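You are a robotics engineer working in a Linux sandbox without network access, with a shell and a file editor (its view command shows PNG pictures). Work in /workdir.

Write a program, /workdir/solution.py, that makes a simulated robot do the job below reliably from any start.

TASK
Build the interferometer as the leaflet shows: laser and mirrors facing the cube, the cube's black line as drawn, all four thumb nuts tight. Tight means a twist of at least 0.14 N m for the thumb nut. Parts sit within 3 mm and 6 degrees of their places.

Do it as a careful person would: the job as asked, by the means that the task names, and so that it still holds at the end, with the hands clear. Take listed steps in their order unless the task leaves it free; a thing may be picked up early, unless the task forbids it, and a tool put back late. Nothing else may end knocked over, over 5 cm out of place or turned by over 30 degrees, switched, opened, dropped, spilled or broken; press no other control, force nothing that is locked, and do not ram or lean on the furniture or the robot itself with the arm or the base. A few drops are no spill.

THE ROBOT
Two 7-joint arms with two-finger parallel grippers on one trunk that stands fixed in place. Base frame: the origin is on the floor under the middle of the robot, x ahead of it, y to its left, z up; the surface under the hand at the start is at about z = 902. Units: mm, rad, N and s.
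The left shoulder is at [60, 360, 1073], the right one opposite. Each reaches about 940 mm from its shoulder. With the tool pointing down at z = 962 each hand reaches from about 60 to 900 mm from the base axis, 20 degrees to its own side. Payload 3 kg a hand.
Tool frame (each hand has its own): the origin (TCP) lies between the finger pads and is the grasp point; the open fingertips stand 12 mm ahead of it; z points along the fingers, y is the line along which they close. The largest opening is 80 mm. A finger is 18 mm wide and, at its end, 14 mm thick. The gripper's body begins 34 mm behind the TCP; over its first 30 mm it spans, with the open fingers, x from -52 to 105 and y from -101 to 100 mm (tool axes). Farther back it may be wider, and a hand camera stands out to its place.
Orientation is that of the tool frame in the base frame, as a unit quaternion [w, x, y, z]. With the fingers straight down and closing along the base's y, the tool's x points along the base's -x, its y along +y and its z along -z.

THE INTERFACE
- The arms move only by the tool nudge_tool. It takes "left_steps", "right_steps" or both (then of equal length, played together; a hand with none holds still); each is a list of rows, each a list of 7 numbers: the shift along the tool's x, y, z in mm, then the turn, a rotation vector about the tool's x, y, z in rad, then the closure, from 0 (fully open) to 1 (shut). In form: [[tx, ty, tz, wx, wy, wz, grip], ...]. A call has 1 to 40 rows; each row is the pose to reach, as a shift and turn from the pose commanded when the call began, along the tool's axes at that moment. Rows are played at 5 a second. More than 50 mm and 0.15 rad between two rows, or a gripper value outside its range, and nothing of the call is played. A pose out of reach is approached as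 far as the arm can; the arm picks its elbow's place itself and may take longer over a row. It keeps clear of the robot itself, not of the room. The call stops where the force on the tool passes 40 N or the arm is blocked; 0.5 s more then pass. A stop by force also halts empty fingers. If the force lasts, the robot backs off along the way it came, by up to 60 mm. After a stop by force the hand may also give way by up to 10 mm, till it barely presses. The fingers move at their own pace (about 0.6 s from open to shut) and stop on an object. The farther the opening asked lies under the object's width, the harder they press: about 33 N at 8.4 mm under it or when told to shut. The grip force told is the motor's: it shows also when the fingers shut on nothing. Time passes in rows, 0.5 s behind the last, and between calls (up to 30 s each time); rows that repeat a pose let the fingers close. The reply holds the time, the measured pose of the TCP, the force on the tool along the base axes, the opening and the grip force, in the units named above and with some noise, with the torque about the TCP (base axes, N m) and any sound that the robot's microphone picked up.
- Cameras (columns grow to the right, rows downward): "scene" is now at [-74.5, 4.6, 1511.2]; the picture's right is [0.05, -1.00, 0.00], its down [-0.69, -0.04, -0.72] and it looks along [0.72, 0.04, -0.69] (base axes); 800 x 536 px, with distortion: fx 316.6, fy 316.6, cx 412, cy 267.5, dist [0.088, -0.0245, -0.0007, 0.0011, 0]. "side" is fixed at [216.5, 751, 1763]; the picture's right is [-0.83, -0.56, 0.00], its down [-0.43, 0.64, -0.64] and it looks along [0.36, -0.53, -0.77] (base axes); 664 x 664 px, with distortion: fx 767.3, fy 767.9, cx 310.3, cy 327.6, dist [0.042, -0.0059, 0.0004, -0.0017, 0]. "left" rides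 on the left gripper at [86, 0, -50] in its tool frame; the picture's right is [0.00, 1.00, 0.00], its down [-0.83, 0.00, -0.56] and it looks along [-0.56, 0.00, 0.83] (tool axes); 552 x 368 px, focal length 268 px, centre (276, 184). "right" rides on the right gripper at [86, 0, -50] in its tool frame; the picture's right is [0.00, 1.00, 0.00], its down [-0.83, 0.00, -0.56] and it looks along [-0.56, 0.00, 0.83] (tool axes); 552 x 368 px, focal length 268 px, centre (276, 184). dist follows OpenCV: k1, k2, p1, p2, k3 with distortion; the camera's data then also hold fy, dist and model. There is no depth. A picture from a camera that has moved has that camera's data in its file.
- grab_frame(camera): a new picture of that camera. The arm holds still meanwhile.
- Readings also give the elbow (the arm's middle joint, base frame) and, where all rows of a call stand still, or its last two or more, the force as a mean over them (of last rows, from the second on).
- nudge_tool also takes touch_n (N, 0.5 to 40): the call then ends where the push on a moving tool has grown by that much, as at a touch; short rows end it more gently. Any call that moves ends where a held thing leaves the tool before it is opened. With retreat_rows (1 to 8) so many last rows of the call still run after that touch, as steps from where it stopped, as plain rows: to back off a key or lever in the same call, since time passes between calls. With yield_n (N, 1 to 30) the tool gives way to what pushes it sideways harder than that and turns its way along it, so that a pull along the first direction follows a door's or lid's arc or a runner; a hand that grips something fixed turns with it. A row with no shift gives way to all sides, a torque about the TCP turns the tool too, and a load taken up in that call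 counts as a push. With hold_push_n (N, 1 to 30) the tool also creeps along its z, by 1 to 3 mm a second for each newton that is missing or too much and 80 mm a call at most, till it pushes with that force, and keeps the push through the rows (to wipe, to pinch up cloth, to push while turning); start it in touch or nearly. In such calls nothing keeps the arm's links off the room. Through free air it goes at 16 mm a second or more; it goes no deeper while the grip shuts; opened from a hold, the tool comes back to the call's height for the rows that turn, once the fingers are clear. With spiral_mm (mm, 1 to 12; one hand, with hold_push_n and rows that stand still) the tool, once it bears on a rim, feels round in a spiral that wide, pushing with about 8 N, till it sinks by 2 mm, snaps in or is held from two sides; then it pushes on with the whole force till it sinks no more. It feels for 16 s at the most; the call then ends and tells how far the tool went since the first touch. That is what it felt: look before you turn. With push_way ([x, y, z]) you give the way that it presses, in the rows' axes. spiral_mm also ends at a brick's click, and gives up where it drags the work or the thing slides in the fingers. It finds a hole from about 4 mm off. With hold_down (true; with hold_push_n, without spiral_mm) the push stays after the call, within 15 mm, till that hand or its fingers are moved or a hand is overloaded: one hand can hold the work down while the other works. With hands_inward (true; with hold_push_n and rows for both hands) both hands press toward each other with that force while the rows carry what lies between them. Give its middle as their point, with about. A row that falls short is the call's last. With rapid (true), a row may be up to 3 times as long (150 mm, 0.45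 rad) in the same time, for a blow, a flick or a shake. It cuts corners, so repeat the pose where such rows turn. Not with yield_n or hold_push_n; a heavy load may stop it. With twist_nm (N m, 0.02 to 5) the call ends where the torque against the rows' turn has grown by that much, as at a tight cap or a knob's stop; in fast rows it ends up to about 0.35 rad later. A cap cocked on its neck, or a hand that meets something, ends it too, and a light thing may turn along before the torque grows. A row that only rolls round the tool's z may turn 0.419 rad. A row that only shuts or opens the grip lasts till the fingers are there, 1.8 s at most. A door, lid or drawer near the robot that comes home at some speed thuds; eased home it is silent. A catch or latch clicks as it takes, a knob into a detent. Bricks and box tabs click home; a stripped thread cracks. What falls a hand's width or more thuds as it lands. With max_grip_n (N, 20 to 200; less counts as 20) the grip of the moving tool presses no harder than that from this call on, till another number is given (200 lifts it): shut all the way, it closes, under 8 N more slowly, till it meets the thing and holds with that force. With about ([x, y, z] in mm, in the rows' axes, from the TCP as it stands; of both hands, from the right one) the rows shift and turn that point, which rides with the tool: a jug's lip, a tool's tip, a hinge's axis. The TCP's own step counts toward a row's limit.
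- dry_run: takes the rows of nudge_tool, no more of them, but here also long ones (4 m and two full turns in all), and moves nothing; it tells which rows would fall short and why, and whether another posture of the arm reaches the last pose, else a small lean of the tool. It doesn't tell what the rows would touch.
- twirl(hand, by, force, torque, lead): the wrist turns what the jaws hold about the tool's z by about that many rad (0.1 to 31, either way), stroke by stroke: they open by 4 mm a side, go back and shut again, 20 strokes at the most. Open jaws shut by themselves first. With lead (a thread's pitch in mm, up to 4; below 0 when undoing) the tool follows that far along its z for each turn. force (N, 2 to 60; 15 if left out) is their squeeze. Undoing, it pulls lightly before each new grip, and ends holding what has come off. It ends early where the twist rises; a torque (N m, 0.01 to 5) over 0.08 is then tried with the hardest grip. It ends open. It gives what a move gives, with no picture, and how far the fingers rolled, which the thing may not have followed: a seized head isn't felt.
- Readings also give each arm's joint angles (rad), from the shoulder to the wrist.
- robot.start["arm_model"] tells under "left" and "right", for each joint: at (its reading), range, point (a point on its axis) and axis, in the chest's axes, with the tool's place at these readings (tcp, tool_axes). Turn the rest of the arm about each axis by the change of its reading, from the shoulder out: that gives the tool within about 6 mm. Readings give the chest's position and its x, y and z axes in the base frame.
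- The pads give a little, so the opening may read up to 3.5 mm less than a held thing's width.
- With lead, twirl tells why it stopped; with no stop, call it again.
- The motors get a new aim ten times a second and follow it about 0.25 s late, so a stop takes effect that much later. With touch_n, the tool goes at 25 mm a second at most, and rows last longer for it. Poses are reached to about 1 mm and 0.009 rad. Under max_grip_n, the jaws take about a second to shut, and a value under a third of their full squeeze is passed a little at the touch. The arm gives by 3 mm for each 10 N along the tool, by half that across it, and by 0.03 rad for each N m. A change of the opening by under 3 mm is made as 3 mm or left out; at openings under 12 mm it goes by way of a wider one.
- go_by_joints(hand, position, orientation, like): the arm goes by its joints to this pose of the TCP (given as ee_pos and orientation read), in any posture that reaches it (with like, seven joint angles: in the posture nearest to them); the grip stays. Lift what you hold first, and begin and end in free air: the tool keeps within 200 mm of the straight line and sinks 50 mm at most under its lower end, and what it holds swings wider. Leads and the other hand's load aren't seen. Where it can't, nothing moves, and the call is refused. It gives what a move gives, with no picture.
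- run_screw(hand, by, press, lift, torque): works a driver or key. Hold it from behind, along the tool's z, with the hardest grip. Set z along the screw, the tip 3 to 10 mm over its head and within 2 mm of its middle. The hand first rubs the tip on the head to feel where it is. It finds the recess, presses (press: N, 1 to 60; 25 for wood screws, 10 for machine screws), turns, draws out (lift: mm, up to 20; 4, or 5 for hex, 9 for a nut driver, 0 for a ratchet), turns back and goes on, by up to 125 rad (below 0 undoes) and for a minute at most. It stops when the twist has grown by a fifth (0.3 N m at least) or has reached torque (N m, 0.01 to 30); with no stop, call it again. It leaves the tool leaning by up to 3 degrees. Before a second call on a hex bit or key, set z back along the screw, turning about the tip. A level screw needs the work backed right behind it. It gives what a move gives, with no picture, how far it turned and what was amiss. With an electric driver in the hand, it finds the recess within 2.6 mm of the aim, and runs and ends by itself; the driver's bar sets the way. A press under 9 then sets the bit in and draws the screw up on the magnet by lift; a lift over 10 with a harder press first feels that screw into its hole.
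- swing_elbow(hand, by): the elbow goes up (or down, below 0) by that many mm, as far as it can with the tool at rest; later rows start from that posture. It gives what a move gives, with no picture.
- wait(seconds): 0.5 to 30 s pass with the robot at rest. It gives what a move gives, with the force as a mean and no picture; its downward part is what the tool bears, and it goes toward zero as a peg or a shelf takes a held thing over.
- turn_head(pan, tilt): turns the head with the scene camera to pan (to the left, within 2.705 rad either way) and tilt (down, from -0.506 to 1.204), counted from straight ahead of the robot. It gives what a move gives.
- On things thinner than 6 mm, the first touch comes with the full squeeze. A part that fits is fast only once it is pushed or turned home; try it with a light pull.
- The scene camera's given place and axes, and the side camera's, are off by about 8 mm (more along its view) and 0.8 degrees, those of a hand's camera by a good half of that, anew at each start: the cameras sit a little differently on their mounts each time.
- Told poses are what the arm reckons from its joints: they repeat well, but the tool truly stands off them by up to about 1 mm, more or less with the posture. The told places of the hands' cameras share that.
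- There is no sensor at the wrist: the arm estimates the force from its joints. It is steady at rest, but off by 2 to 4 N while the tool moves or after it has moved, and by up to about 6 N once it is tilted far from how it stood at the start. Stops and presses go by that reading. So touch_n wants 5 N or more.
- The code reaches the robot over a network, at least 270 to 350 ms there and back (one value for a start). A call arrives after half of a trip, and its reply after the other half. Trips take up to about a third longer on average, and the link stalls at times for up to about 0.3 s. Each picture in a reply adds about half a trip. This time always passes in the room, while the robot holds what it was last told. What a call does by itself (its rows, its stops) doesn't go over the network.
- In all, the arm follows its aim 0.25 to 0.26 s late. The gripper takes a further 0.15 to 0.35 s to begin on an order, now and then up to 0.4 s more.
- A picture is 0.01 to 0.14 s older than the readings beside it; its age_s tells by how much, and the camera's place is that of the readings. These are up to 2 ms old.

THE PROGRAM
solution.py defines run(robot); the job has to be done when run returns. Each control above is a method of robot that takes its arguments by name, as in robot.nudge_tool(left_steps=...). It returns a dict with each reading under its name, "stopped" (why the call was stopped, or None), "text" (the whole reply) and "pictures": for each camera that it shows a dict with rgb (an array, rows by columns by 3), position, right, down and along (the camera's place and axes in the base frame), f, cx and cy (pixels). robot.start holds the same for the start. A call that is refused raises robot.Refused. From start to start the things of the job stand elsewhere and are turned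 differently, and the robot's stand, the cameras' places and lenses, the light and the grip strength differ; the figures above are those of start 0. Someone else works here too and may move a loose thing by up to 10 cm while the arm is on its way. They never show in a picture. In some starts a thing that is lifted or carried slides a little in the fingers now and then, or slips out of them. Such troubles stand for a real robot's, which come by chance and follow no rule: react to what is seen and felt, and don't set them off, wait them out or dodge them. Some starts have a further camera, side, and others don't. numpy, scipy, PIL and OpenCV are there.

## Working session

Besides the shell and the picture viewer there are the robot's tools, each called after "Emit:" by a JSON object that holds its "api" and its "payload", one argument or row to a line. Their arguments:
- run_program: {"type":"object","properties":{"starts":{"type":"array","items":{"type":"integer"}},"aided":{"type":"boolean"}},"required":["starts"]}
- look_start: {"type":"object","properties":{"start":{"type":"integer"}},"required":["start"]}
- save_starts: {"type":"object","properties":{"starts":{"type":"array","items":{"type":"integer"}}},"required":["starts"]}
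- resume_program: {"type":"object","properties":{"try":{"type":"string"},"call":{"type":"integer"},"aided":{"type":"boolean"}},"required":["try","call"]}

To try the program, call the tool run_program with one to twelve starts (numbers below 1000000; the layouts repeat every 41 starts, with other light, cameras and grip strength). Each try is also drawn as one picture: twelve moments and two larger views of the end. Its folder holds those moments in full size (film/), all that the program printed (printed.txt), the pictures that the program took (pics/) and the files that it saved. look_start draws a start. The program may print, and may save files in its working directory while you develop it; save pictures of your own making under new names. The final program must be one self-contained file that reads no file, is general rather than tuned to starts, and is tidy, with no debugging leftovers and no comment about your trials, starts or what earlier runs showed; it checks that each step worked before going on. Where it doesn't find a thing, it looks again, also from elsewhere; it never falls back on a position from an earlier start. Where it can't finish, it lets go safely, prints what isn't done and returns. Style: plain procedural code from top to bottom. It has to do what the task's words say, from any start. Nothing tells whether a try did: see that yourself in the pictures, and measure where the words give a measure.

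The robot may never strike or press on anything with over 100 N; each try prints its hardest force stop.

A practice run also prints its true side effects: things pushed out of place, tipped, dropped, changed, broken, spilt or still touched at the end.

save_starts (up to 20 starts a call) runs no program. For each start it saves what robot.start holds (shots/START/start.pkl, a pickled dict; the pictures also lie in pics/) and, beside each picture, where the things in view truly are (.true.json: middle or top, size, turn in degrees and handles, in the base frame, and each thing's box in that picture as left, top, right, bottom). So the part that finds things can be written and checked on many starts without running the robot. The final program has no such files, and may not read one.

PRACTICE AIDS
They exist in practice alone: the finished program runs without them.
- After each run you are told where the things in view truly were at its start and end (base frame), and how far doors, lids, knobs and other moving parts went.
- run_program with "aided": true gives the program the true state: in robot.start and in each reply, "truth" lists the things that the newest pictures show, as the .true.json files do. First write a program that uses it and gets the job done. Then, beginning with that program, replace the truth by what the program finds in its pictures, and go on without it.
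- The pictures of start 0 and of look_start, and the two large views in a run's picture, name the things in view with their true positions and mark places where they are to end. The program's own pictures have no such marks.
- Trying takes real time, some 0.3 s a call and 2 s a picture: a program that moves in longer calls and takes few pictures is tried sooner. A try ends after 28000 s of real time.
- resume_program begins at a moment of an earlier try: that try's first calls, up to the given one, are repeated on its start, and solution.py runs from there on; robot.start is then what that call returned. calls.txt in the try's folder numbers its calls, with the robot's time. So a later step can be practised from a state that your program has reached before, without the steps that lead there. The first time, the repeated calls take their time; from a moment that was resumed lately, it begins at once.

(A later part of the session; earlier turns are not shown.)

```bash
cd /workdir; ls; wc -l src/*.py; cat dev/build.sh; cat src/p1.py src/p2.py
```

```text
dev
pics
runs
shots
solution.py
src
start0
v
    35 src/dev_tools.py
   179 src/p1.py
   116 src/p2.py
   179 src/p3.py
   206 src/p4.py
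   188 src/p5.py
   191 src/p6.py
   345 src/p7.py
   485 src/p8.py
    25 src/tail_collect.py
    47 src/tail_exp.py
     1 src/tail_stress.py
  1997 total
#!/bin/bash
cd /workdir/src; cat p[0-9]*.py dev_tools.py > /workdir/dev/core.py; cat /workdir/dev/core.py "$@" > /workdir/solution.py
"""Build a Michelson interferometer on its base plate with two arms and their hand cameras.

Every part has a small solid model. Fitting the models' edges to pictures calibrates the cameras, finds the parts,
measures how a part sits in the fingers and checks each finished step. Units: mm, rad, N.
"""
import itertools

import cv2
import numpy as np
from scipy.spatial import ConvexHull
from scipy.spatial.transform import Rotation

inv = np.linalg.inv
norm = np.linalg.norm
EYE = np.eye(3)
UP = EYE[2]
HANDS = ('left', 'right')
world = {}


# Frames

def frame(rotation=EYE, origin=(0, 0, 0)):
    out = np.eye(4)
    out[:3, :3] = rotation
    out[:3, 3] = origin
    return out


def turn(vector):
    return cv2.Rodrigues(np.array(vector, float))[0]


def upright(x, y, z, yaw=0.):
    return frame(turn([0, 0, yaw]), (x, y, z))


def raised(pose, height):
    return upright(0, 0, height) @ pose


def about(place, angle):
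    return upright(*place, angle) @ upright(*-place)


def twist_to_frame(twist):
    return frame(turn(twist[3:]), twist[:3])


def frame_to_twist(pose):
    return np.r_[pose[:3, 3], Rotation.from_matrix(pose[:3, :3]).as_rotvec()]


def carry(pose, points):
    return np.asarray(points, float) @ pose[:3, :3].T + pose[:3, 3]


def yaw_of(pose):
    return np.arctan2(pose[1, 0] - pose[0, 1], pose[0, 0] + pose[1, 1])


def wrap(angle, period=2 * np.pi):
    return (angle + period / 2) % period - period / 2


def unit(vectors):
    return vectors / np.maximum(norm(vectors, axis=-1, keepdims=True), 1e-9)


def dot(a, b):
    return (a * b).sum(-1, keepdims=True)


def swing(start, end):
    """The smallest rotation vector that takes one direction into another."""
    axis = np.cross(start, end)
    return (unit(axis) if norm(axis) > 1e-6 else EYE[0]) * np.arctan2(norm(axis), np.dot(start, end))


def grid(*axes):
    return np.stack(np.meshgrid(*axes, indexing='ij'), -1).astype(float)


# Solid models

def mirrored(box, axes):
    """A box (x0, x1, y0, y1, z0, z1) together with its mirror images along the given axes."""
    boxes = [list(box)]
    for axis in axes:
        boxes += [b[:2 * axis] + [-b[2 * axis + 1], -b[2 * axis]] + b[2 * axis + 2:] for b in boxes]
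    return boxes


def inside(model, points, margin=0.):
    boxes = model['boxes']
    hit = ((points[:, None] > boxes[:, :, 0] - margin) & (points[:, None] < boxes[:, :, 1] + margin)).all(2).any(1)
    for axis, centre, radius, low, high in model['rods']:
        across = norm(np.delete(points, axis, 1) - centre, axis=1)
        hit |= (across < radius + margin) & (points[:, axis] > low - margin) & (points[:, axis] < high + margin)
    return hit


def circle(axis, centre, radius, level, count):
    """Points, tangents and outward directions round a circle."""
    angles = (np.arange(count) + .5) * 2 * np.pi / count
    first, second = np.delete(EYE, axis, 0)
    radial = np.outer(np.cos(angles), first) + np.outer(np.sin(angles), second)
    middle = np.insert(np.array(centre, float), axis, level)
    return middle + radius * radial, np.cross(EYE[axis], radial), radial


CONVEX, CONCAVE, FLAT, OUTLINE, LINE = range(5)


def make_model(boxes=(), rods=(), holes=(), marks=(), spacing=2., **more):
    """A body made of boxes and rods, with samples of its edges, hole rims and printed marks.

    A rod is (axis, centre, radius, low, high), a hole (axis, centre, radius, level, side) and a mark
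    (start, end, face normal, type). An edge sample holds place, direction, the normals of two faces and its type.
    """
    model = dict(boxes=np.array(boxes, float).reshape(-1, 3, 2), rods=list(rods), **more)
    rows = []
    for box, axis, i, j in itertools.product(model['boxes'], range(3), (0, 1), (0, 1)):
        a, b = [k for k in range(3) if k != axis]
        count = max(1, round((box[axis, 1] - box[axis, 0]) / spacing))
        points = np.empty((count, 3))
        points[:, axis] = box[axis, 0] + (np.arange(count) + .5) / count * (box[axis, 1] - box[axis, 0])
        points[:, a], points[:, b] = box[a, i], box[b, j]
        n1, n2 = EYE[a] * (2 * i - 1), EYE[b] * (2 * j - 1)
        beside1, beside2, across = [inside(model, points + .2 * way) for way in (n1 - n2, n2 - n1, n1 + n2)]
        for keep, m1, m2, sort in ((~beside1 & ~beside2 & ~across, n1, n2, CONVEX),
                                   (beside1 & ~beside2 & across, -n1, n2, CONCAVE),
                                   (~beside1 & beside2 & across, n1, -n2, CONCAVE)):
            rows += [np.r_[point, EYE[axis], m1, m2, sort] for point in points[keep]]
    model['pieces'] = [grid(*box).reshape(-1, 3) for box in model['boxes']]
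    for axis, centre, radius, low, high in model['rods']:
        model['pieces'].append(np.vstack([circle(axis, centre, radius, level, 24)[0] for level in (low, high)]))
        for level, side in ((low, -1), (high, 1)):
            for point, way, out in zip(*circle(axis, centre, radius, level, max(10, round(8 * radius / spacing)))):
                if not inside(model, (point + .2 * (out + side * EYE[axis]))[None])[0]:
                    rows.append(np.r_[point, way, out, side * EYE[axis], CONVEX])
    for axis, centre, radius, level, side in holes:
        for point, way, _ in zip(*circle(axis, centre, radius, level, max(14, round(8 * radius / spacing)))):
            rows.append(np.r_[point, way, side * EYE[axis], side * EYE[axis], FLAT])
    for start, end, normal, sort in marks:
        along = np.subtract(end, start)
        count = max(1, round(norm(along) / spacing))
        rows += [np.r_[start + along * (k + .5) / count, unit(along), normal, normal, sort] for k in range(count)]
    model['edges'] = np.array(rows).reshape(-1, 13)
    model['corners'] = np.vstack(model['pieces'])
    model['middle'] = (model['corners'].min(0) + model['corners'].max(0)) / 2
    model['radius'] = norm(model['corners'] - model['middle'], axis=1).max()
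    return model


def centre_of_mass(model):
    if 'centre of mass' not in model:
        cells = grid(*np.linspace(model['corners'].min(0), model['corners'].max(0), 25).T).reshape(-1, 3)
        model['centre of mass'] = cells[inside(model, cells)].mean(0)
    return model['centre of mass']


def blocked(model, points, eye):
    """Which of the points the model hides from the eye (all in the model's frame)."""
    rays = eye - points
    rays = np.where(abs(rays) < 1e-9, 1e-9, rays)
    spans = (model['boxes'][None] - points[:, None, :, None]) / rays[:, None, :, None]
    enter, leave = spans.min(3).max(2), spans.max(3).min(2)
    hit = ((enter < leave) & (leave > 0) & (enter < 1)).any(1)
    for axis, centre, radius, low, high in model['rods']:
        offset, way = np.delete(points, axis, 1) - centre, np.delete(rays, axis, 1)
        a, b = (way ** 2).sum(1), (offset * way).sum(1)
        root = np.sqrt(np.maximum(b * b - a * ((offset ** 2).sum(1) - radius ** 2), 0))
        ends = (np.array([low, high]) - points[:, axis, None]) / rays[:, axis, None]
        enter, leave = np.maximum((-b - root) / a, ends.min(1)), np.minimum((-b + root) / a, ends.max(1))
        hit |= (enter < leave) & (leave > 0) & (enter < 1)
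    return hit


# The kit. Each part's origin is the middle of its underside. 'turns' is its symmetry about z. A 'marked' part has
# faces that differ only in their marks. A grip is a closing axis and the box that can be pinched along it.

def through(places, top, radius=3.5):
    return [(2, place, radius, level, side) for place in places for level, side in ((0, -1), (top, 1))]


def make_cell(colour, turns, optic_sides):
    body = (-4.5, 4.5, -20, 20, 0, 54)
    return make_model([body], holes=[(0, (0, 20), 13.5, 4.5 * side, side) for side in optic_sides],
                      colour=colour, turns=turns, marked=True, grips=[(0, body[:4] + (38, 54)), (0, body[:4] + (0, 4)), (1, body)])


CUBE = (-12.7, 12.7, -12.7, 12.7, 0, 25.4)
TRIANGLE = [(14, -8.3, 28), (14, 8.3, 28), (28.4, 0, 28)]
MODELS = {
    'cell mount': make_model(
        [(-37.5, 37.4, -19.8, 19.8, 0, 10), (-37.5, -20, -23.8, 23.8, 10, 19.7), (-23.9, -20, -20.6, 20.6, 19.7, 45)]
        + mirrored((-37.5, -20, 20.6, 23.8, 19.7, 45), [1]) + mirrored((-37.5, -34, 15.4, 20.6, 19.7, 45), [1]),
        [(0, (-13.9, 37), 4.8, -20, -11), (0, (13.8, 25), 4.8, -20, -11)], through([(-4.4, 0), (23.6, 0)], 10),
        colour='black', turns=1, meets=(23.6, 0, 0),
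        grips=[(1, (-37.5, -20, -24, 24, 10, 45)), (1, (-5, 37, -20, 20, 0, 10)), (0, (-37.7, -19.7, -24, 24, 10, 45)),
               (2, (-5, 37, -20, 20, 0, 10))]),
    'lens holder': make_model(
        [(-11.8, 11.8, -23.85, 23.85, 0, 20)] + mirrored((-8.85, 8.85, 20.6, 23.85, 20, 45), [1])
        + mirrored((5.1, 8.85, 15.3, 20.6, 20, 45), [0, 1]), holes=through([(0, -14), (0, 14)], 20),
        colour='black', turns=2,
        grips=[(1, (-9, 9, -24, 24, 0, 45)), (0, (-12, 12, -24, 24, 0, 20)), (0, (-9, 9, -24, 24, 30, 45))]),
    'prism table': make_model(
        [(-16.4, 16.4, -27, 27, 0, 27.3)] + mirrored((13.5, 16.3, -16.3, 16.3, 27.3, 32), [0])
        + mirrored((-13.5, 13.5, 13.5, 16.3, 27.3, 32), [1]), holes=through([(0, -21), (0, 21)], 27.3),
        colour='brass', turns=2, grips=[(0, (-16.5, 16.5, -27, 27, 0, 32)), (1, (-16.5, 16.5, -27, 27, 0, 27))]),
    'splitter cube': make_model(
        [CUBE], marks=[((-11 + side, -11 - side, 25.4), (11 + side, 11 - side, 25.4), UP, FLAT) for side in (-1.05, 1.05)],
        colour='white', turns=2, marked=True, grips=[(axis, CUBE) for axis in range(3)]),
    'viewing screen': make_model(
        [(-40, 40, -12, 12, 0, 11.5), (-26, 26, -2, 2, 11.5, 68)], holes=through([(-32.5, 0), (32.5, 0)], 11.5),
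        colour='white', turns=2,
        grips=[(1, (-26, 26, -2, 2, 25, 68)), (0, (-26, 26, -2, 2, 20, 68)), (1, (-40, 40, -12, 12, 0, 11.5))]),
    'laser riser': make_model(
        [(-35.9, 35.9, -29.5, 29.5, 0, 26.1)] + mirrored((33, 35.9, -17.5, 17.5, 26.1, 31), [0])
        + mirrored((14.3, 33, 14.75, 17.5, 26.1, 31), [0, 1]), holes=through([(0, -23.5), (0, 23.5)], 26.1),
        colour='slate', turns=2, grips=[(1, (-36, 36, -29.5, 29.5, 0, 26)), (0, (-36, 36, -29.5, 29.5, 0, 26))]),
    'laser head': make_model(
        [(-31.8, 31.8, -13.7, 13.7, 0, 28)], [(0, (0, 14), 6.8, 31.8, 39.5)],
        marks=[(TRIANGLE[k - 1], TRIANGLE[k], UP, FLAT) for k in range(3)], colour='green', turns=1, marked=True,
        grips=[(1, (-32, 32, -14, 14, 0, 28)), (2, (-32, 32, -14, 14, 0, 28)), (0, (-31.8, 39.5, -6, 6, 8, 20))]),
    'clamp bridge': make_model(
        [(-8.8, 8.8, -30.9, 30.9, 28.5, 36)] + mirrored((-8.8, 8.8, 15.8, 30.9, 0, 28.5), [1]),
        holes=through([(0, -23.5), (0, 23.5)], 36), colour='orange', turns=2,
        grips=[(1, (-9, 9, -31, 31, 0, 36)), (0, (-9, 9, -31, 31, 0, 36))]),
    'thumb nut': make_model(
        rods=[(2, (0, 0), 6.5, 0, 9), (2, (0, 0), 10.6, 9, 21)], holes=through([(0, 0)], 21, 3), spacing=1.5,
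        colour='brass', turns=24, thread=6, grips=[(1, (-5, 5, -11, 11, 9, 21))]),
    'mirror cell': make_cell('red', 1, [-1]),
    'lens cell': make_cell('blue', 2, [-1, 1]),
}
RACK_BOX, RACK_FLOOR = (-80, 80, -30, 30, 0, 20), 4
RACK_SLOTS = {'lens cell': [-55], 'mirror cell': [0, 55]}
RACK = make_model([RACK_BOX], spacing=4.)

# Colours as ranges of log(brightness / table's brightness), log(red / green) and log(green / blue).
COLOURS = {
    'red': [(-9, 9), (.62, 9), (-.2, .42)], 'orange': [(-9, 9), (.42, .85), (.45, 9)], 'brass': [(-9, 9), (.05, .4), (.4, 9)],
    'green': [(-9, 9), (-9, -.3), (.1, 9)], 'blue': [(-9, 9), (-9, -.15), (-9, -.22)], 'black': [(-9, 0), (-.25, .3), (-.25, .35)],
    'slate': [(.2, 1.6), (-.2, -.01), (-.15, .08)], 'white': [(.4, 9), (-.3, .15), (-.1, .28)],
}

# The bench in the plate's frame, whose origin is the red cross on its top face.
PLATE_AREA = (-100, 150, -150, 200)
MAT_AREAS = [(-125, 175, 220, 475), (-125, 175, -425, -170)]
WORK_AREA = (-380, 425, -531, 582)
POSTS, POST_RADIUS = [(-378, 610), (-378, -560)], 17
FURNITURE = [((-999, 999, 593, 999), 30), ((-999, 999, -999, -543), 30), ((440, 999, 360, 560), 200)] + [
    ((x - POST_RADIUS, x + POST_RADIUS, y - POST_RADIUS, y + POST_RADIUS), 999) for x, y in POSTS]
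TABLE_LEVEL, MAT_LEVEL = -12., -10.
PINS = [(21, 0), (-21, 0), (14, 65), (-14, 65), (-73, 32.5), (-73, -32.5), (99.4, 0), (0, -99.4)]
STUDS = [((127.4, 0), 25), ((0, -127.4), 25), ((23.5, 147), 78), ((-23.5, 147), 78)]
PLATE_CORNERS = [(-99.5, -149.5, 0), (149.7, -149.5, 0), (149.7, 199.7, 0), (-99.5, 199.7, 0)]
PLATE = make_model(
    rods=[(2, pin, 3, 0, 8) for pin in PINS] + [(2, stud, 2.8, 0, top) for stud, top in STUDS], spacing=4.,
    marks=[(PLATE_CORNERS[k - 1], PLATE_CORNERS[k], turn([0, 0, k * np.pi / 2]) @ [1, 0, .2], FLAT) for k in range(4)]
    + [((-70, 0, 0), (73, 0, 0), UP, LINE), ((0, -73, 0), (0, 105, 0), UP, LINE)])
PLATE['edges'] = PLATE['edges'][PLATE['edges'][:, 12] != CONVEX]
PLATE['pieces'] = [piece + 2 * UP for piece in PLATE['pieces']]  # pins and studs end in tapered tips
PLATE_BODY = make_model([PLATE_AREA + (TABLE_LEVEL, -.5)], spacing=100.)

# The leaflet leans back from its lower edge and stands on a sheet. It is looked for behind the plate.
LEAFLET_AREA = (-1, 205, -213, 213)
LEAFLET_LEAN = frame(turn([0, .525, 0]))
LEAFLET = make_model([(.5, 3, -210, 210, 0, 300)], spacing=6.)
LEAFLET['edges'] = LEAFLET['edges'][LEAFLET['edges'][:, 0] == .5]
BEHIND_PLATE = upright(184, 25, TABLE_LEVEL)

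# The leaflet's steps: the part, its place, how far it is lowered from its first touch, and the step that it sits in.
QUARTER = np.pi / 2
STEPS = [
    ('cell mount', upright(103.8, 0, 0), 27, None),
    ('cell mount', upright(0, -103.8, 0, -QUARTER), 27, None),
    ('thumb nut', upright(127.4, 0, 10), 17, None),
    ('thumb nut', upright(0, -127.4, 10), 17, None),
    ('mirror cell', upright(74.9, 0, 20), 25, 0),
    ('mirror cell', upright(0, -74.9, 20, -QUARTER), 25, 1),
    ('prism table', upright(0, 0, 0, QUARTER), 10, None),
    ('splitter cube', upright(0, 0, 27.3, QUARTER), 5, 6),
    ('laser riser', upright(0, 147, 0, QUARTER), 80, None),
    ('laser head', upright(0, 147, 26.1, -QUARTER), 5, 8),
    ('clamp bridge', upright(0, 147, 26.1, QUARTER), 54, None),
    ('thumb nut', upright(23.5, 147, 62.1), 18, None),
    ('thumb nut', upright(-23.5, 147, 62.1), 18, None),
    ('lens holder', upright(0, 65, 0, QUARTER), 10, None),
    ('lens cell', upright(0, 65, 20, QUARTER), 25, 13),
    ('viewing screen', upright(-73, 0, 0, QUARTER), 10, None),
]
```

```bash
cd /workdir; cat src/p3.py src/p4.py
```

```text
# Pictures and edge fitting

def finger_model(width):
    half = width / 2
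    return make_model(mirrored((-10, 10, half - .5, half + 15, -12, 13), [1])
                      + mirrored((-12, 12, half + 5, half + 30, -34, -8), [1]), spacing=100.)


def told_camera(picture):
    axes = np.array([picture['right'], picture['down'], picture['along']]).T
    return frame(Rotation.from_matrix(axes).as_matrix(), picture['position'])


def make_view(picture, camera, screens=(), **more):
    """A picture without distortion, prepared for edge search. Screens are (model, pose) pairs that hide things."""
    rgb = np.ascontiguousarray(picture['rgb'])
    f, centre = picture['f'], np.array([picture['cx'], picture['cy']]) - .5
    if np.any(picture.get('dist', 0)):
        lens = np.array([[f, 0, centre[0]], [0, picture.get('fy', f), centre[1]], [0, 0, 1]])
        plain = np.array([[f, 0, centre[0]], [0, f, centre[1]], [0, 0, 1]])
        rgb = cv2.undistort(rgb, lens, np.array(picture['dist'], float), None, plain)
    image = np.sqrt(rgb.astype(np.float32) + 8) * 9.24
    grey = image.mean(2, keepdims=True)
    return dict(rgb=rgb, image=grey + .7 * (image - grey), camera=camera, f=f, centre=centre, screens=list(screens), **more)


def project(view, points):
    """Pixels of points given in the camera's frame."""
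    return points[..., :2] / np.maximum(points[..., 2:], 1.) * view['f'] + view['centre']


def sample(image, pixel, method=cv2.INTER_LINEAR):
    pixel = pixel.astype(np.float32)
    return cv2.remap(image, pixel[..., 0], pixel[..., 1], method, borderMode=cv2.BORDER_REPLICATE)


def in_picture(view, points):
    place = carry(inv(view['camera']), points)
    pixel = project(view, place)
    return (place[..., 2] > 20) & (pixel > 4).all(-1) & (pixel < np.array(view['rgb'].shape[1::-1]) - 5).all(-1)


def unhidden(view, points, others=()):
    """Which points of the room the view shows past its screens and other (model, pose) pairs."""
    shown = in_picture(view, points)
    eye = view['camera'][:3, 3]
    for model, pose in list(others) + view['screens']:
        rays, middle = unit(points - eye), carry(pose, model['middle']) - eye
        near = shown & (norm(np.cross(rays, middle), axis=1) < model['radius'])
        if near.any():
            shown[near] = ~blocked(model, carry(inv(pose), points[near]), carry(inv(pose), eye))
    return shown


def visible_edges(model, pose, view, others=()):
    """The model's edge samples that the view shows."""
    eye = carry(inv(pose), view['camera'][:3, 3])
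    rows = [model['edges']]
    for axis, centre, radius, low, high in model['rods']:
        offset = np.delete(eye, axis) - centre
        opening = np.arccos(min(radius / max(norm(offset), 1e-6), 1.))
        levels = np.arange(low + 1, high - .5, 2.)
        for angle in np.arctan2(offset[1], offset[0]) + np.array([-opening, opening]):
            radial = np.insert([np.cos(angle), np.sin(angle)], axis, 0)
            points = np.insert(np.array(centre, float), axis, 0) + radius * radial + np.outer(levels, EYE[axis])
            rows.append(np.c_[points, np.tile(np.r_[EYE[axis], radial, radial, OUTLINE], (len(levels), 1))])
    rows = np.vstack(rows)
    sight = unit(eye - rows[:, :3])
    face1, face2, sort = (sight * rows[:, 6:9]).sum(1), (sight * rows[:, 9:12]).sum(1), rows[:, 12]
    keep = np.where(sort == CONVEX, np.maximum(face1, face2) > .05, (np.minimum(face1, face2) > .15) | (sort == OUTLINE))
    rows = rows[keep & (abs((sight * rows[:, 3:6]).sum(1)) < .96)]
    lifted = carry(pose, rows[:, :3] + .3 * (rows[:, 6:9] + rows[:, 9:12]))
    return rows[unhidden(view, lifted, [(model, pose)] + list(others))]


def edge_pixels(rows, to_camera, view):
    """Pixels of edge samples and the edges' unit normals in the picture."""
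    pixel = project(view, carry(to_camera, rows[:, :3]))
    along = unit(project(view, carry(to_camera, rows[:, :3] + .1 * rows[:, 3:6])) - pixel)
    return pixel, along[:, ::-1] * [-1, 1]


def match_edges(view, pixel, normal, is_line, reach):
    """The best step of brightness or colour (or thin dark line) across each edge sample: offset and strength."""
    steps = np.arange(-reach - 2, reach + 2.1, .5)
    across = pixel[:, None] + steps[:, None] * normal[:, None]
    along = normal[:, None, ::-1] * [-1, 1]
    profile = np.mean([sample(view['image'], across + k * along, cv2.INTER_CUBIC) for k in range(-2, 3)], 0)
    step = norm(profile[:, 5:-1] + profile[:, 4:-2] - profile[:, 2:-4] - profile[:, 1:-5], axis=2) / 2
    dip = (profile[:, 6:] + profile[:, :-6] - 2 * profile[:, 3:-3])[..., 1:].mean(2)
    response = np.where(is_line[:, None], dip, step)
    before, at, after = response[:, :-2], response[:, 1:-1], response[:, 2:]
    strength = np.where((at >= before) & (at > after), np.maximum(at, 0), 0)
    offset = steps[4:-4] + np.clip(.25 * (before - after) / np.minimum(before - 2 * at + after, -1e-6), -.5, .5)
    best = (np.sqrt(strength) * np.exp(-1.4 * (offset / reach) ** 2)).argmax(1)[:, None]
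    return np.take_along_axis(offset, best, 1)[:, 0], np.take_along_axis(strength, best, 1)[:, 0]


def spread(shift, rise, tilt, spin):
    return np.array([shift, shift, rise, tilt, tilt, spin])


FIXED = spread(1e-3, 1e-3, 1e-5, 1e-5)
ARM_WOBBLE = spread(.4, .4, .0012, .0012)
STEADY = spread(.15, .15, .0007, .0007)


def fit(bodies, views, reaches, others=(), wobble=ARM_WOBBLE, mount=FIXED):
    """Move bodies and cameras until the bodies' edges lie on the edges in the views.

    A body is (model, pose, pivot, spread): it may move about the pivot frame by about its spread. Each camera may
    move by the wobble, and all together on their mount. Reaches are the search widths in pixels, one a round.
    """
    count = len(bodies)
    stiffness = np.concatenate([body[3] for body in bodies] + [wobble] * len(views) + [mount]) ** -2.
    state = np.zeros((count + len(views) + 1, 6))

    def current():
        return ([pivot @ twist_to_frame(x) @ inv(pivot) @ pose for (_, pose, pivot, _), x in zip(bodies, state)],
                [view['camera'] @ twist_to_frame(state[-1]) @ twist_to_frame(x) for view, x in zip(views, state[count:])])

    for reach in reaches:
        poses, cameras = current()
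        matches = []
        for b, v in itertools.product(range(count), range(len(views))):
            rest = [(bodies[k][0], poses[k]) for k in range(count) if k != b] + list(others)
            rows = visible_edges(bodies[b][0], poses[b], dict(views[v], camera=cameras[v]), rest)
            if len(rows):
                pixel, normal = edge_pixels(rows, inv(cameras[v]) @ poses[b], views[v])
                offset, strength = match_edges(views[v], pixel, normal, rows[:, 12] == LINE, reach)
                matches.append((b, v, rows[:, :3], pixel + offset[:, None] * normal, normal, strength))
        for tolerance in max(reach / 4, .4) * np.array([2, 1.4, 1, 1]):
            matrix, vector = np.diag(stiffness), -stiffness * state.ravel()
            seen, matched = np.zeros(count), np.zeros(count)
            for b, v, points, goal, normal, strength in matches:
                place = carry(inv(cameras[v]) @ poses[b], points)
                miss = ((goal - project(views[v], place)) * normal).sum(1)
                slope = np.c_[normal, -(normal * place[:, :2]).sum(1) / place[:, 2]] * views[v]['f'] / place[:, 2:]
                to_pivot = inv(bodies[b][2]) @ cameras[v]
                pull = slope @ to_pivot[:3, :3].T
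                by_camera = -np.c_[slope, np.cross(place, slope)]
                jacobian = np.c_[pull, np.cross(carry(to_pivot, place) - state[b, :3], pull), by_camera, by_camera]
                weight = strength ** 2 / (strength ** 2 + 36) / (1 + (miss / tolerance) ** 2) ** 1.5 / (2 * tolerance) ** 2
                index = (6 * np.array([b, count + v, len(state) - 1])[:, None] + np.arange(6)).ravel()
                matrix[np.ix_(index, index)] += jacobian.T @ (jacobian * weight[:, None])
                vector[index] += jacobian.T @ (miss * weight)
                seen[b] += len(miss)
                matched[b] += (strength ** 2 / (strength ** 2 + 9) * (abs(miss) < .8)).sum()
            state += np.linalg.solve(matrix, vector).reshape(-1, 6)
            poses, cameras = current()
    return dict(poses=poses, cameras=cameras, mount=twist_to_frame(state[-1]), seen=seen, support=matched / np.maximum(seen, 20))


def guess_plate(views, around, span):
    """Match the light plate, mats and leaflet against the dark table in a top view of the pictures."""
    step = 4.
    xs, ys = np.arange(-220 - span, 240 + span, step), np.arange(-500 - span, 550 + span, step)
    margin = int(span / step)
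    local = grid(xs, ys, [0])[:, :, 0]
    pattern = np.zeros(local.shape[:2], np.float32)
    for x0, x1, y0, y1 in MAT_AREAS + [PLATE_AREA, (185, 300, -185, 235)]:
        pattern[(local[..., 0] > x0) & (local[..., 0] < x1) & (local[..., 1] > y0) & (local[..., 1] < y1)] = 1
    best = (0., around)
    for yaw in np.radians(np.arange(-9, 9.1, 1.5)):
        pose = around @ upright(0, 0, 0, yaw)
        points = carry(pose, local - 6 * UP)
        total, number = 0, 0
        for view in views:
            shown = in_picture(view, points)
            grey = sample(view['rgb'], project(view, carry(inv(view['camera']), points))).mean(2)
            total, number = total + shown * (np.minimum(grey / np.percentile(grey[shown], 80), 1) - .6), number + shown
        top = (total / np.maximum(number, 1)).astype(np.float32)
        score = cv2.matchTemplate(top, pattern[margin:-margin, margin:-margin], cv2.TM_CCOEFF_NORMED)
        i, j = np.unravel_index(score.argmax(), score.shape)
        if score[i, j] > best[0]:
            best = (score[i, j], pose @ upright((i - margin) * step, (j - margin) * step, 0))
    return best


# Moving the arms

DOWN = np.diag([-1., 1., -1.])
EMPTY = 1.5


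def command(name, **arguments):
    world['calls'] = world.get('calls', 0) + 1  # DEV
    reply = getattr(world['robot'], name)(**arguments)
    world['reading'].update({key: value for key, value in reply.items() if key.startswith(HANDS)})
    plan = world['carrying']
    if plan and (opening(plan['hand']) < EMPTY or 'left the tool' in (reply.get('stopped') or '')):
        raise RuntimeError(f'the {plan["thing"]["kind"]} slipped out of the fingers')
    return reply


def tool(hand):
    w, x, y, z = world['reading'][hand + '_orientation']
    return frame(Rotation.from_quat([x, y, z, w]).as_matrix(), world['reading'][hand + '_ee_pos'])


def opening(hand):
    return world['reading'][hand + '_width']


def posture(hand, poses):
    """For tool poses: the last joint's angle from the middle of its range, and the room left to the arm's limits."""
    shoulder, middle, half_range = world['arms'][hand]
    along = poses[..., :3, 2]
    flange = poses[..., :3, 3] - 207 * along - shoulder
    forearm = unit(flange)
    for _ in range(3):
        side = unit(forearm - along * dot(forearm, along))
        wrist = flange - 88 * side
        span = norm(wrist, axis=-1, keepdims=True)
        out = wrist / span
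        dip = .21 + np.arccos(np.clip((393 ** 2 + span ** 2 - 327 ** 2) / (2 * 393 * span), -1, 1))
        forearm = out * np.cos(dip) - unit(UP - out * out[..., 2:]) * np.sin(dip)
    roll = wrap(np.arctan2(-dot(side, poses[..., :3, 1]), -dot(side, poses[..., :3, 0])) - middle)
    bend = np.arccos(np.clip(dot(forearm, along), -1, 1))
    room = np.min([712 - span, span - 240, 100 * (half_range - .2 - abs(roll)), 100 * (bend - .3)], 0)
    return roll[..., 0], room[..., 0]


def tilt_and_yaw(pose):
    tilt = swing(-UP, pose[:3, 2])
    return tilt, yaw_of(turn(-tilt) @ pose[:3, :3] @ DOWN)


def tool_pose(place, yaw, tilt=(0, 0, 0)):
    return frame(turn(tilt) @ turn([0, 0, yaw]) @ DOWN, place)


def path(hand, start, goal, stride=35.):
    """Poses along the straight way to the goal, turning the way round that the wrist allows."""
    (tilt0, yaw0), (tilt1, yaw1) = tilt_and_yaw(start), tilt_and_yaw(goal)
    shift = goal[:3, 3] - start[:3, 3]
    for spin in sorted(wrap(yaw1 - yaw0) + np.array([0, -2, 2]) * np.pi, key=abs):
        count = int(max(norm(shift) / stride, (abs(spin) + norm(tilt1 - tilt0)) / .125)) + 1
        poses = np.array([tool_pose(start[:3, 3] + k * shift, yaw0 + k * spin, tilt0 + k * (tilt1 - tilt0))
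                          for k in np.linspace(0, 1, count + 1)])
        if abs(np.diff(posture(hand, poses)[0])).max() < 2:
            break
    return poses[1:]


def play(hand, poses, **options):
    """Send poses to the arm. Returns why it stopped early, or None."""
    for first in range(0, len(poses), 20):
        base = inv(tool(hand))
        rows = [frame_to_twist(base @ pose).tolist() + [world['closure'][hand]] for pose in poses[first:first + 20]]
        rows = stress(hand, rows)  # DEV
        stopped = command('nudge_tool', **{hand + '_steps': rows}, **options)['stopped']
        if rows[-1][6] != world['closure'][hand]: set_jaws(hand, 0)  # DEV
        if stopped:
            return stopped
    return None


def shift(hand, steps, **options):
    """Shift the tool by steps along the base axes. Axes with no step stay where they are."""
    for first in range(0, len(steps), 40):
        rows = (np.array(steps[first:first + 40]) - (steps[first - 1] if first else 0)) @ tool(hand)[:3, :3]
        rows = [[*row, 0., 0., 0., world['closure'][hand]] for row in rows.tolist()]
        stopped = command('nudge_tool', **{hand + '_steps': rows}, **options)['stopped']
        if stopped:
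            return stopped
    return None


def skeleton(hand, angles):
    """The places and axes of an arm's joints, and its tool's pose, at these joint angles."""
    arm = world['arm model'][hand]
    pose, places, axes = world['chest'], [], []
    for point, axis, change in zip(arm['point'], arm['axis'], angles - arm['at']):
        places.append(carry(pose, point))
        axes.append(pose[:3, :3] @ axis)
        rotation = turn(np.multiply(change, axis))
        pose = pose @ frame(rotation, point - rotation @ point)
    return np.array(places), np.array(axes), pose @ frame(np.transpose(arm['tool_axes']), arm['tcp'])


def joints_for(hand, angles, goal):
    """Joint angles that reach a near goal with the least change, and the way they can change with the tool at rest."""
    for _ in range(3):
        places, axes, pose = skeleton(hand, angles)
        jacobian = np.c_[np.cross(axes, pose[:3, 3] - places) / 1000, axes].T
        miss = np.r_[(goal - pose)[:3, 3] / 1000, cv2.Rodrigues(goal[:3, :3] @ pose[:3, :3].T)[0].ravel()]
        angles = angles + jacobian.T @ np.linalg.solve(jacobian @ jacobian.T + 1e-5 * np.eye(6), miss)
    return angles, np.linalg.svd(jacobian)[2][-1]


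def arm_is_free(hand, angles):
    """Whether the joints keep off their limits and the arm keeps off the bench's corner posts."""
    low, high = np.transpose(world['arm model'][hand]['range'])
    places, axes, _ = skeleton(hand, angles)
    shoulder, elbow, wrist = places[0], places[3], places[5]
    spine = [elbow + 55 * axes[3], elbow - 55 * axes[3], places[2], (shoulder + places[2]) / 2, *np.linspace(elbow, wrist, 7)]
    gaps = np.maximum(abs(carry(inv(world['plate']), spine)[:, None, :2] - POSTS) - POST_RADIUS, 0)
    return (abs(angles - (low + high) / 2) < (high - low) / 2 - .07).all() and norm(gaps, axis=2).min() > 82


def forecast(hand, angles, poses):
    """How many of the poses the arm can follow from these joint angles, and how awkward it stands by then."""
    count = 0
    for pose in poses:
        following = joints_for(hand, angles, pose)[0]
        if not arm_is_free(hand, following):
            break
        angles, count = following, count + 1
    return count, abs(angles[2])


def arrange_elbow(hand, poses, tolerance=1.):
    """Swing the elbow, if need be, to where the arm can follow most of the poses. Returns how many that are."""
    angles = np.array(world['reading'][hand + '_joint angles'])
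    count, awkward = forecast(hand, angles, poses)
    if count == len(poses) and awkward < tolerance:
        return count
    here, modelled = tool(hand), skeleton(hand, angles)[2]
    best = (100 * count - awkward + .3 * tolerance, count, [])
    for side in (1, -1):
        chain, way = [angles], side * joints_for(hand, angles, modelled)[1]
        for _ in range(14):
            following, onward = joints_for(hand, chain[-1] + .3 * way, modelled)
            if not arm_is_free(hand, following) and arm_is_free(hand, chain[-1]):
                break
            chain, way = chain + [following], onward * np.sign(onward @ way)
            count, awkward = forecast(hand, following, poses)
            best = max(best, (100 * count - awkward - .02 * len(chain), count, chain[1:]), key=lambda option: option[0])
    x, y, z, w = Rotation.from_matrix(here[:3, :3]).as_quat()
    try:
        for following in best[2]:
            command('go_by_joints', hand=hand, position=here[:3, 3].tolist(), orientation=[w, x, y, z], like=following.tolist())
    except world['robot'].Refused as refusal:
        print(f'The {hand} elbow stays short of its best place: {refusal}')
    return forecast(hand, np.array(world['reading'][hand + '_joint angles']), poses)[0]


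def follow(hand, poses):
    """Go through the poses in free air."""
    while len(poses):
        count = arrange_elbow(hand, poses)
        stopped = play(hand, poses[:count]) if count else 'no room for the arm'
        miss = frame_to_twist(inv(poses[count - 1]) @ tool(hand))
        if stopped or norm(miss[:3]) > 12 or norm(miss[3:]) > .08:
            raise RuntimeError(f'the {hand} hand did not arrive ({stopped})')
        poses = poses[count:]


def go_up(hand, height):
    follow(hand, path(hand, tool(hand), raised(tool(hand), height), 14.))


def set_jaws(hand, width):
    world['closure'][hand] = float(np.clip(1 - width / 80, 0, 1))
    command('nudge_tool', **{hand + '_steps': [[0., 0., 0., 0., 0., 0., world['closure'][hand]]]})


def snapshot(hand):
    picture = command('grab_frame', camera=hand)['pictures'][hand]
    pose = tool(hand)
    return make_view(picture, pose @ world['mount'][hand], [(finger_model(opening(hand)), pose)], hand=hand, tool=pose)


def azimuth(hand, point):
    way = point - world['arms'][hand][0]
    return np.arctan2(way[1], way[0])


def side_of(hand):
    return 1 if hand == 'left' else -1


def other_hand(hand):
    return HANDS[hand == 'left']


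def parking(hand):
    """Where the idle hand waits: high up and as far out as the bench's corner post allows."""
    shoulder, side = world['arms'][hand][0], side_of(hand)
    post = carry(world['plate'], [*POSTS[hand == 'right'], 0])
    way = side * min(.15, side * azimuth(hand, post) - np.arcsin(min(128 / norm((post - shoulder)[:2]), 1)))
    return tool_pose(shoulder + [450 * np.cos(way), 450 * np.sin(way), 160], way)
```

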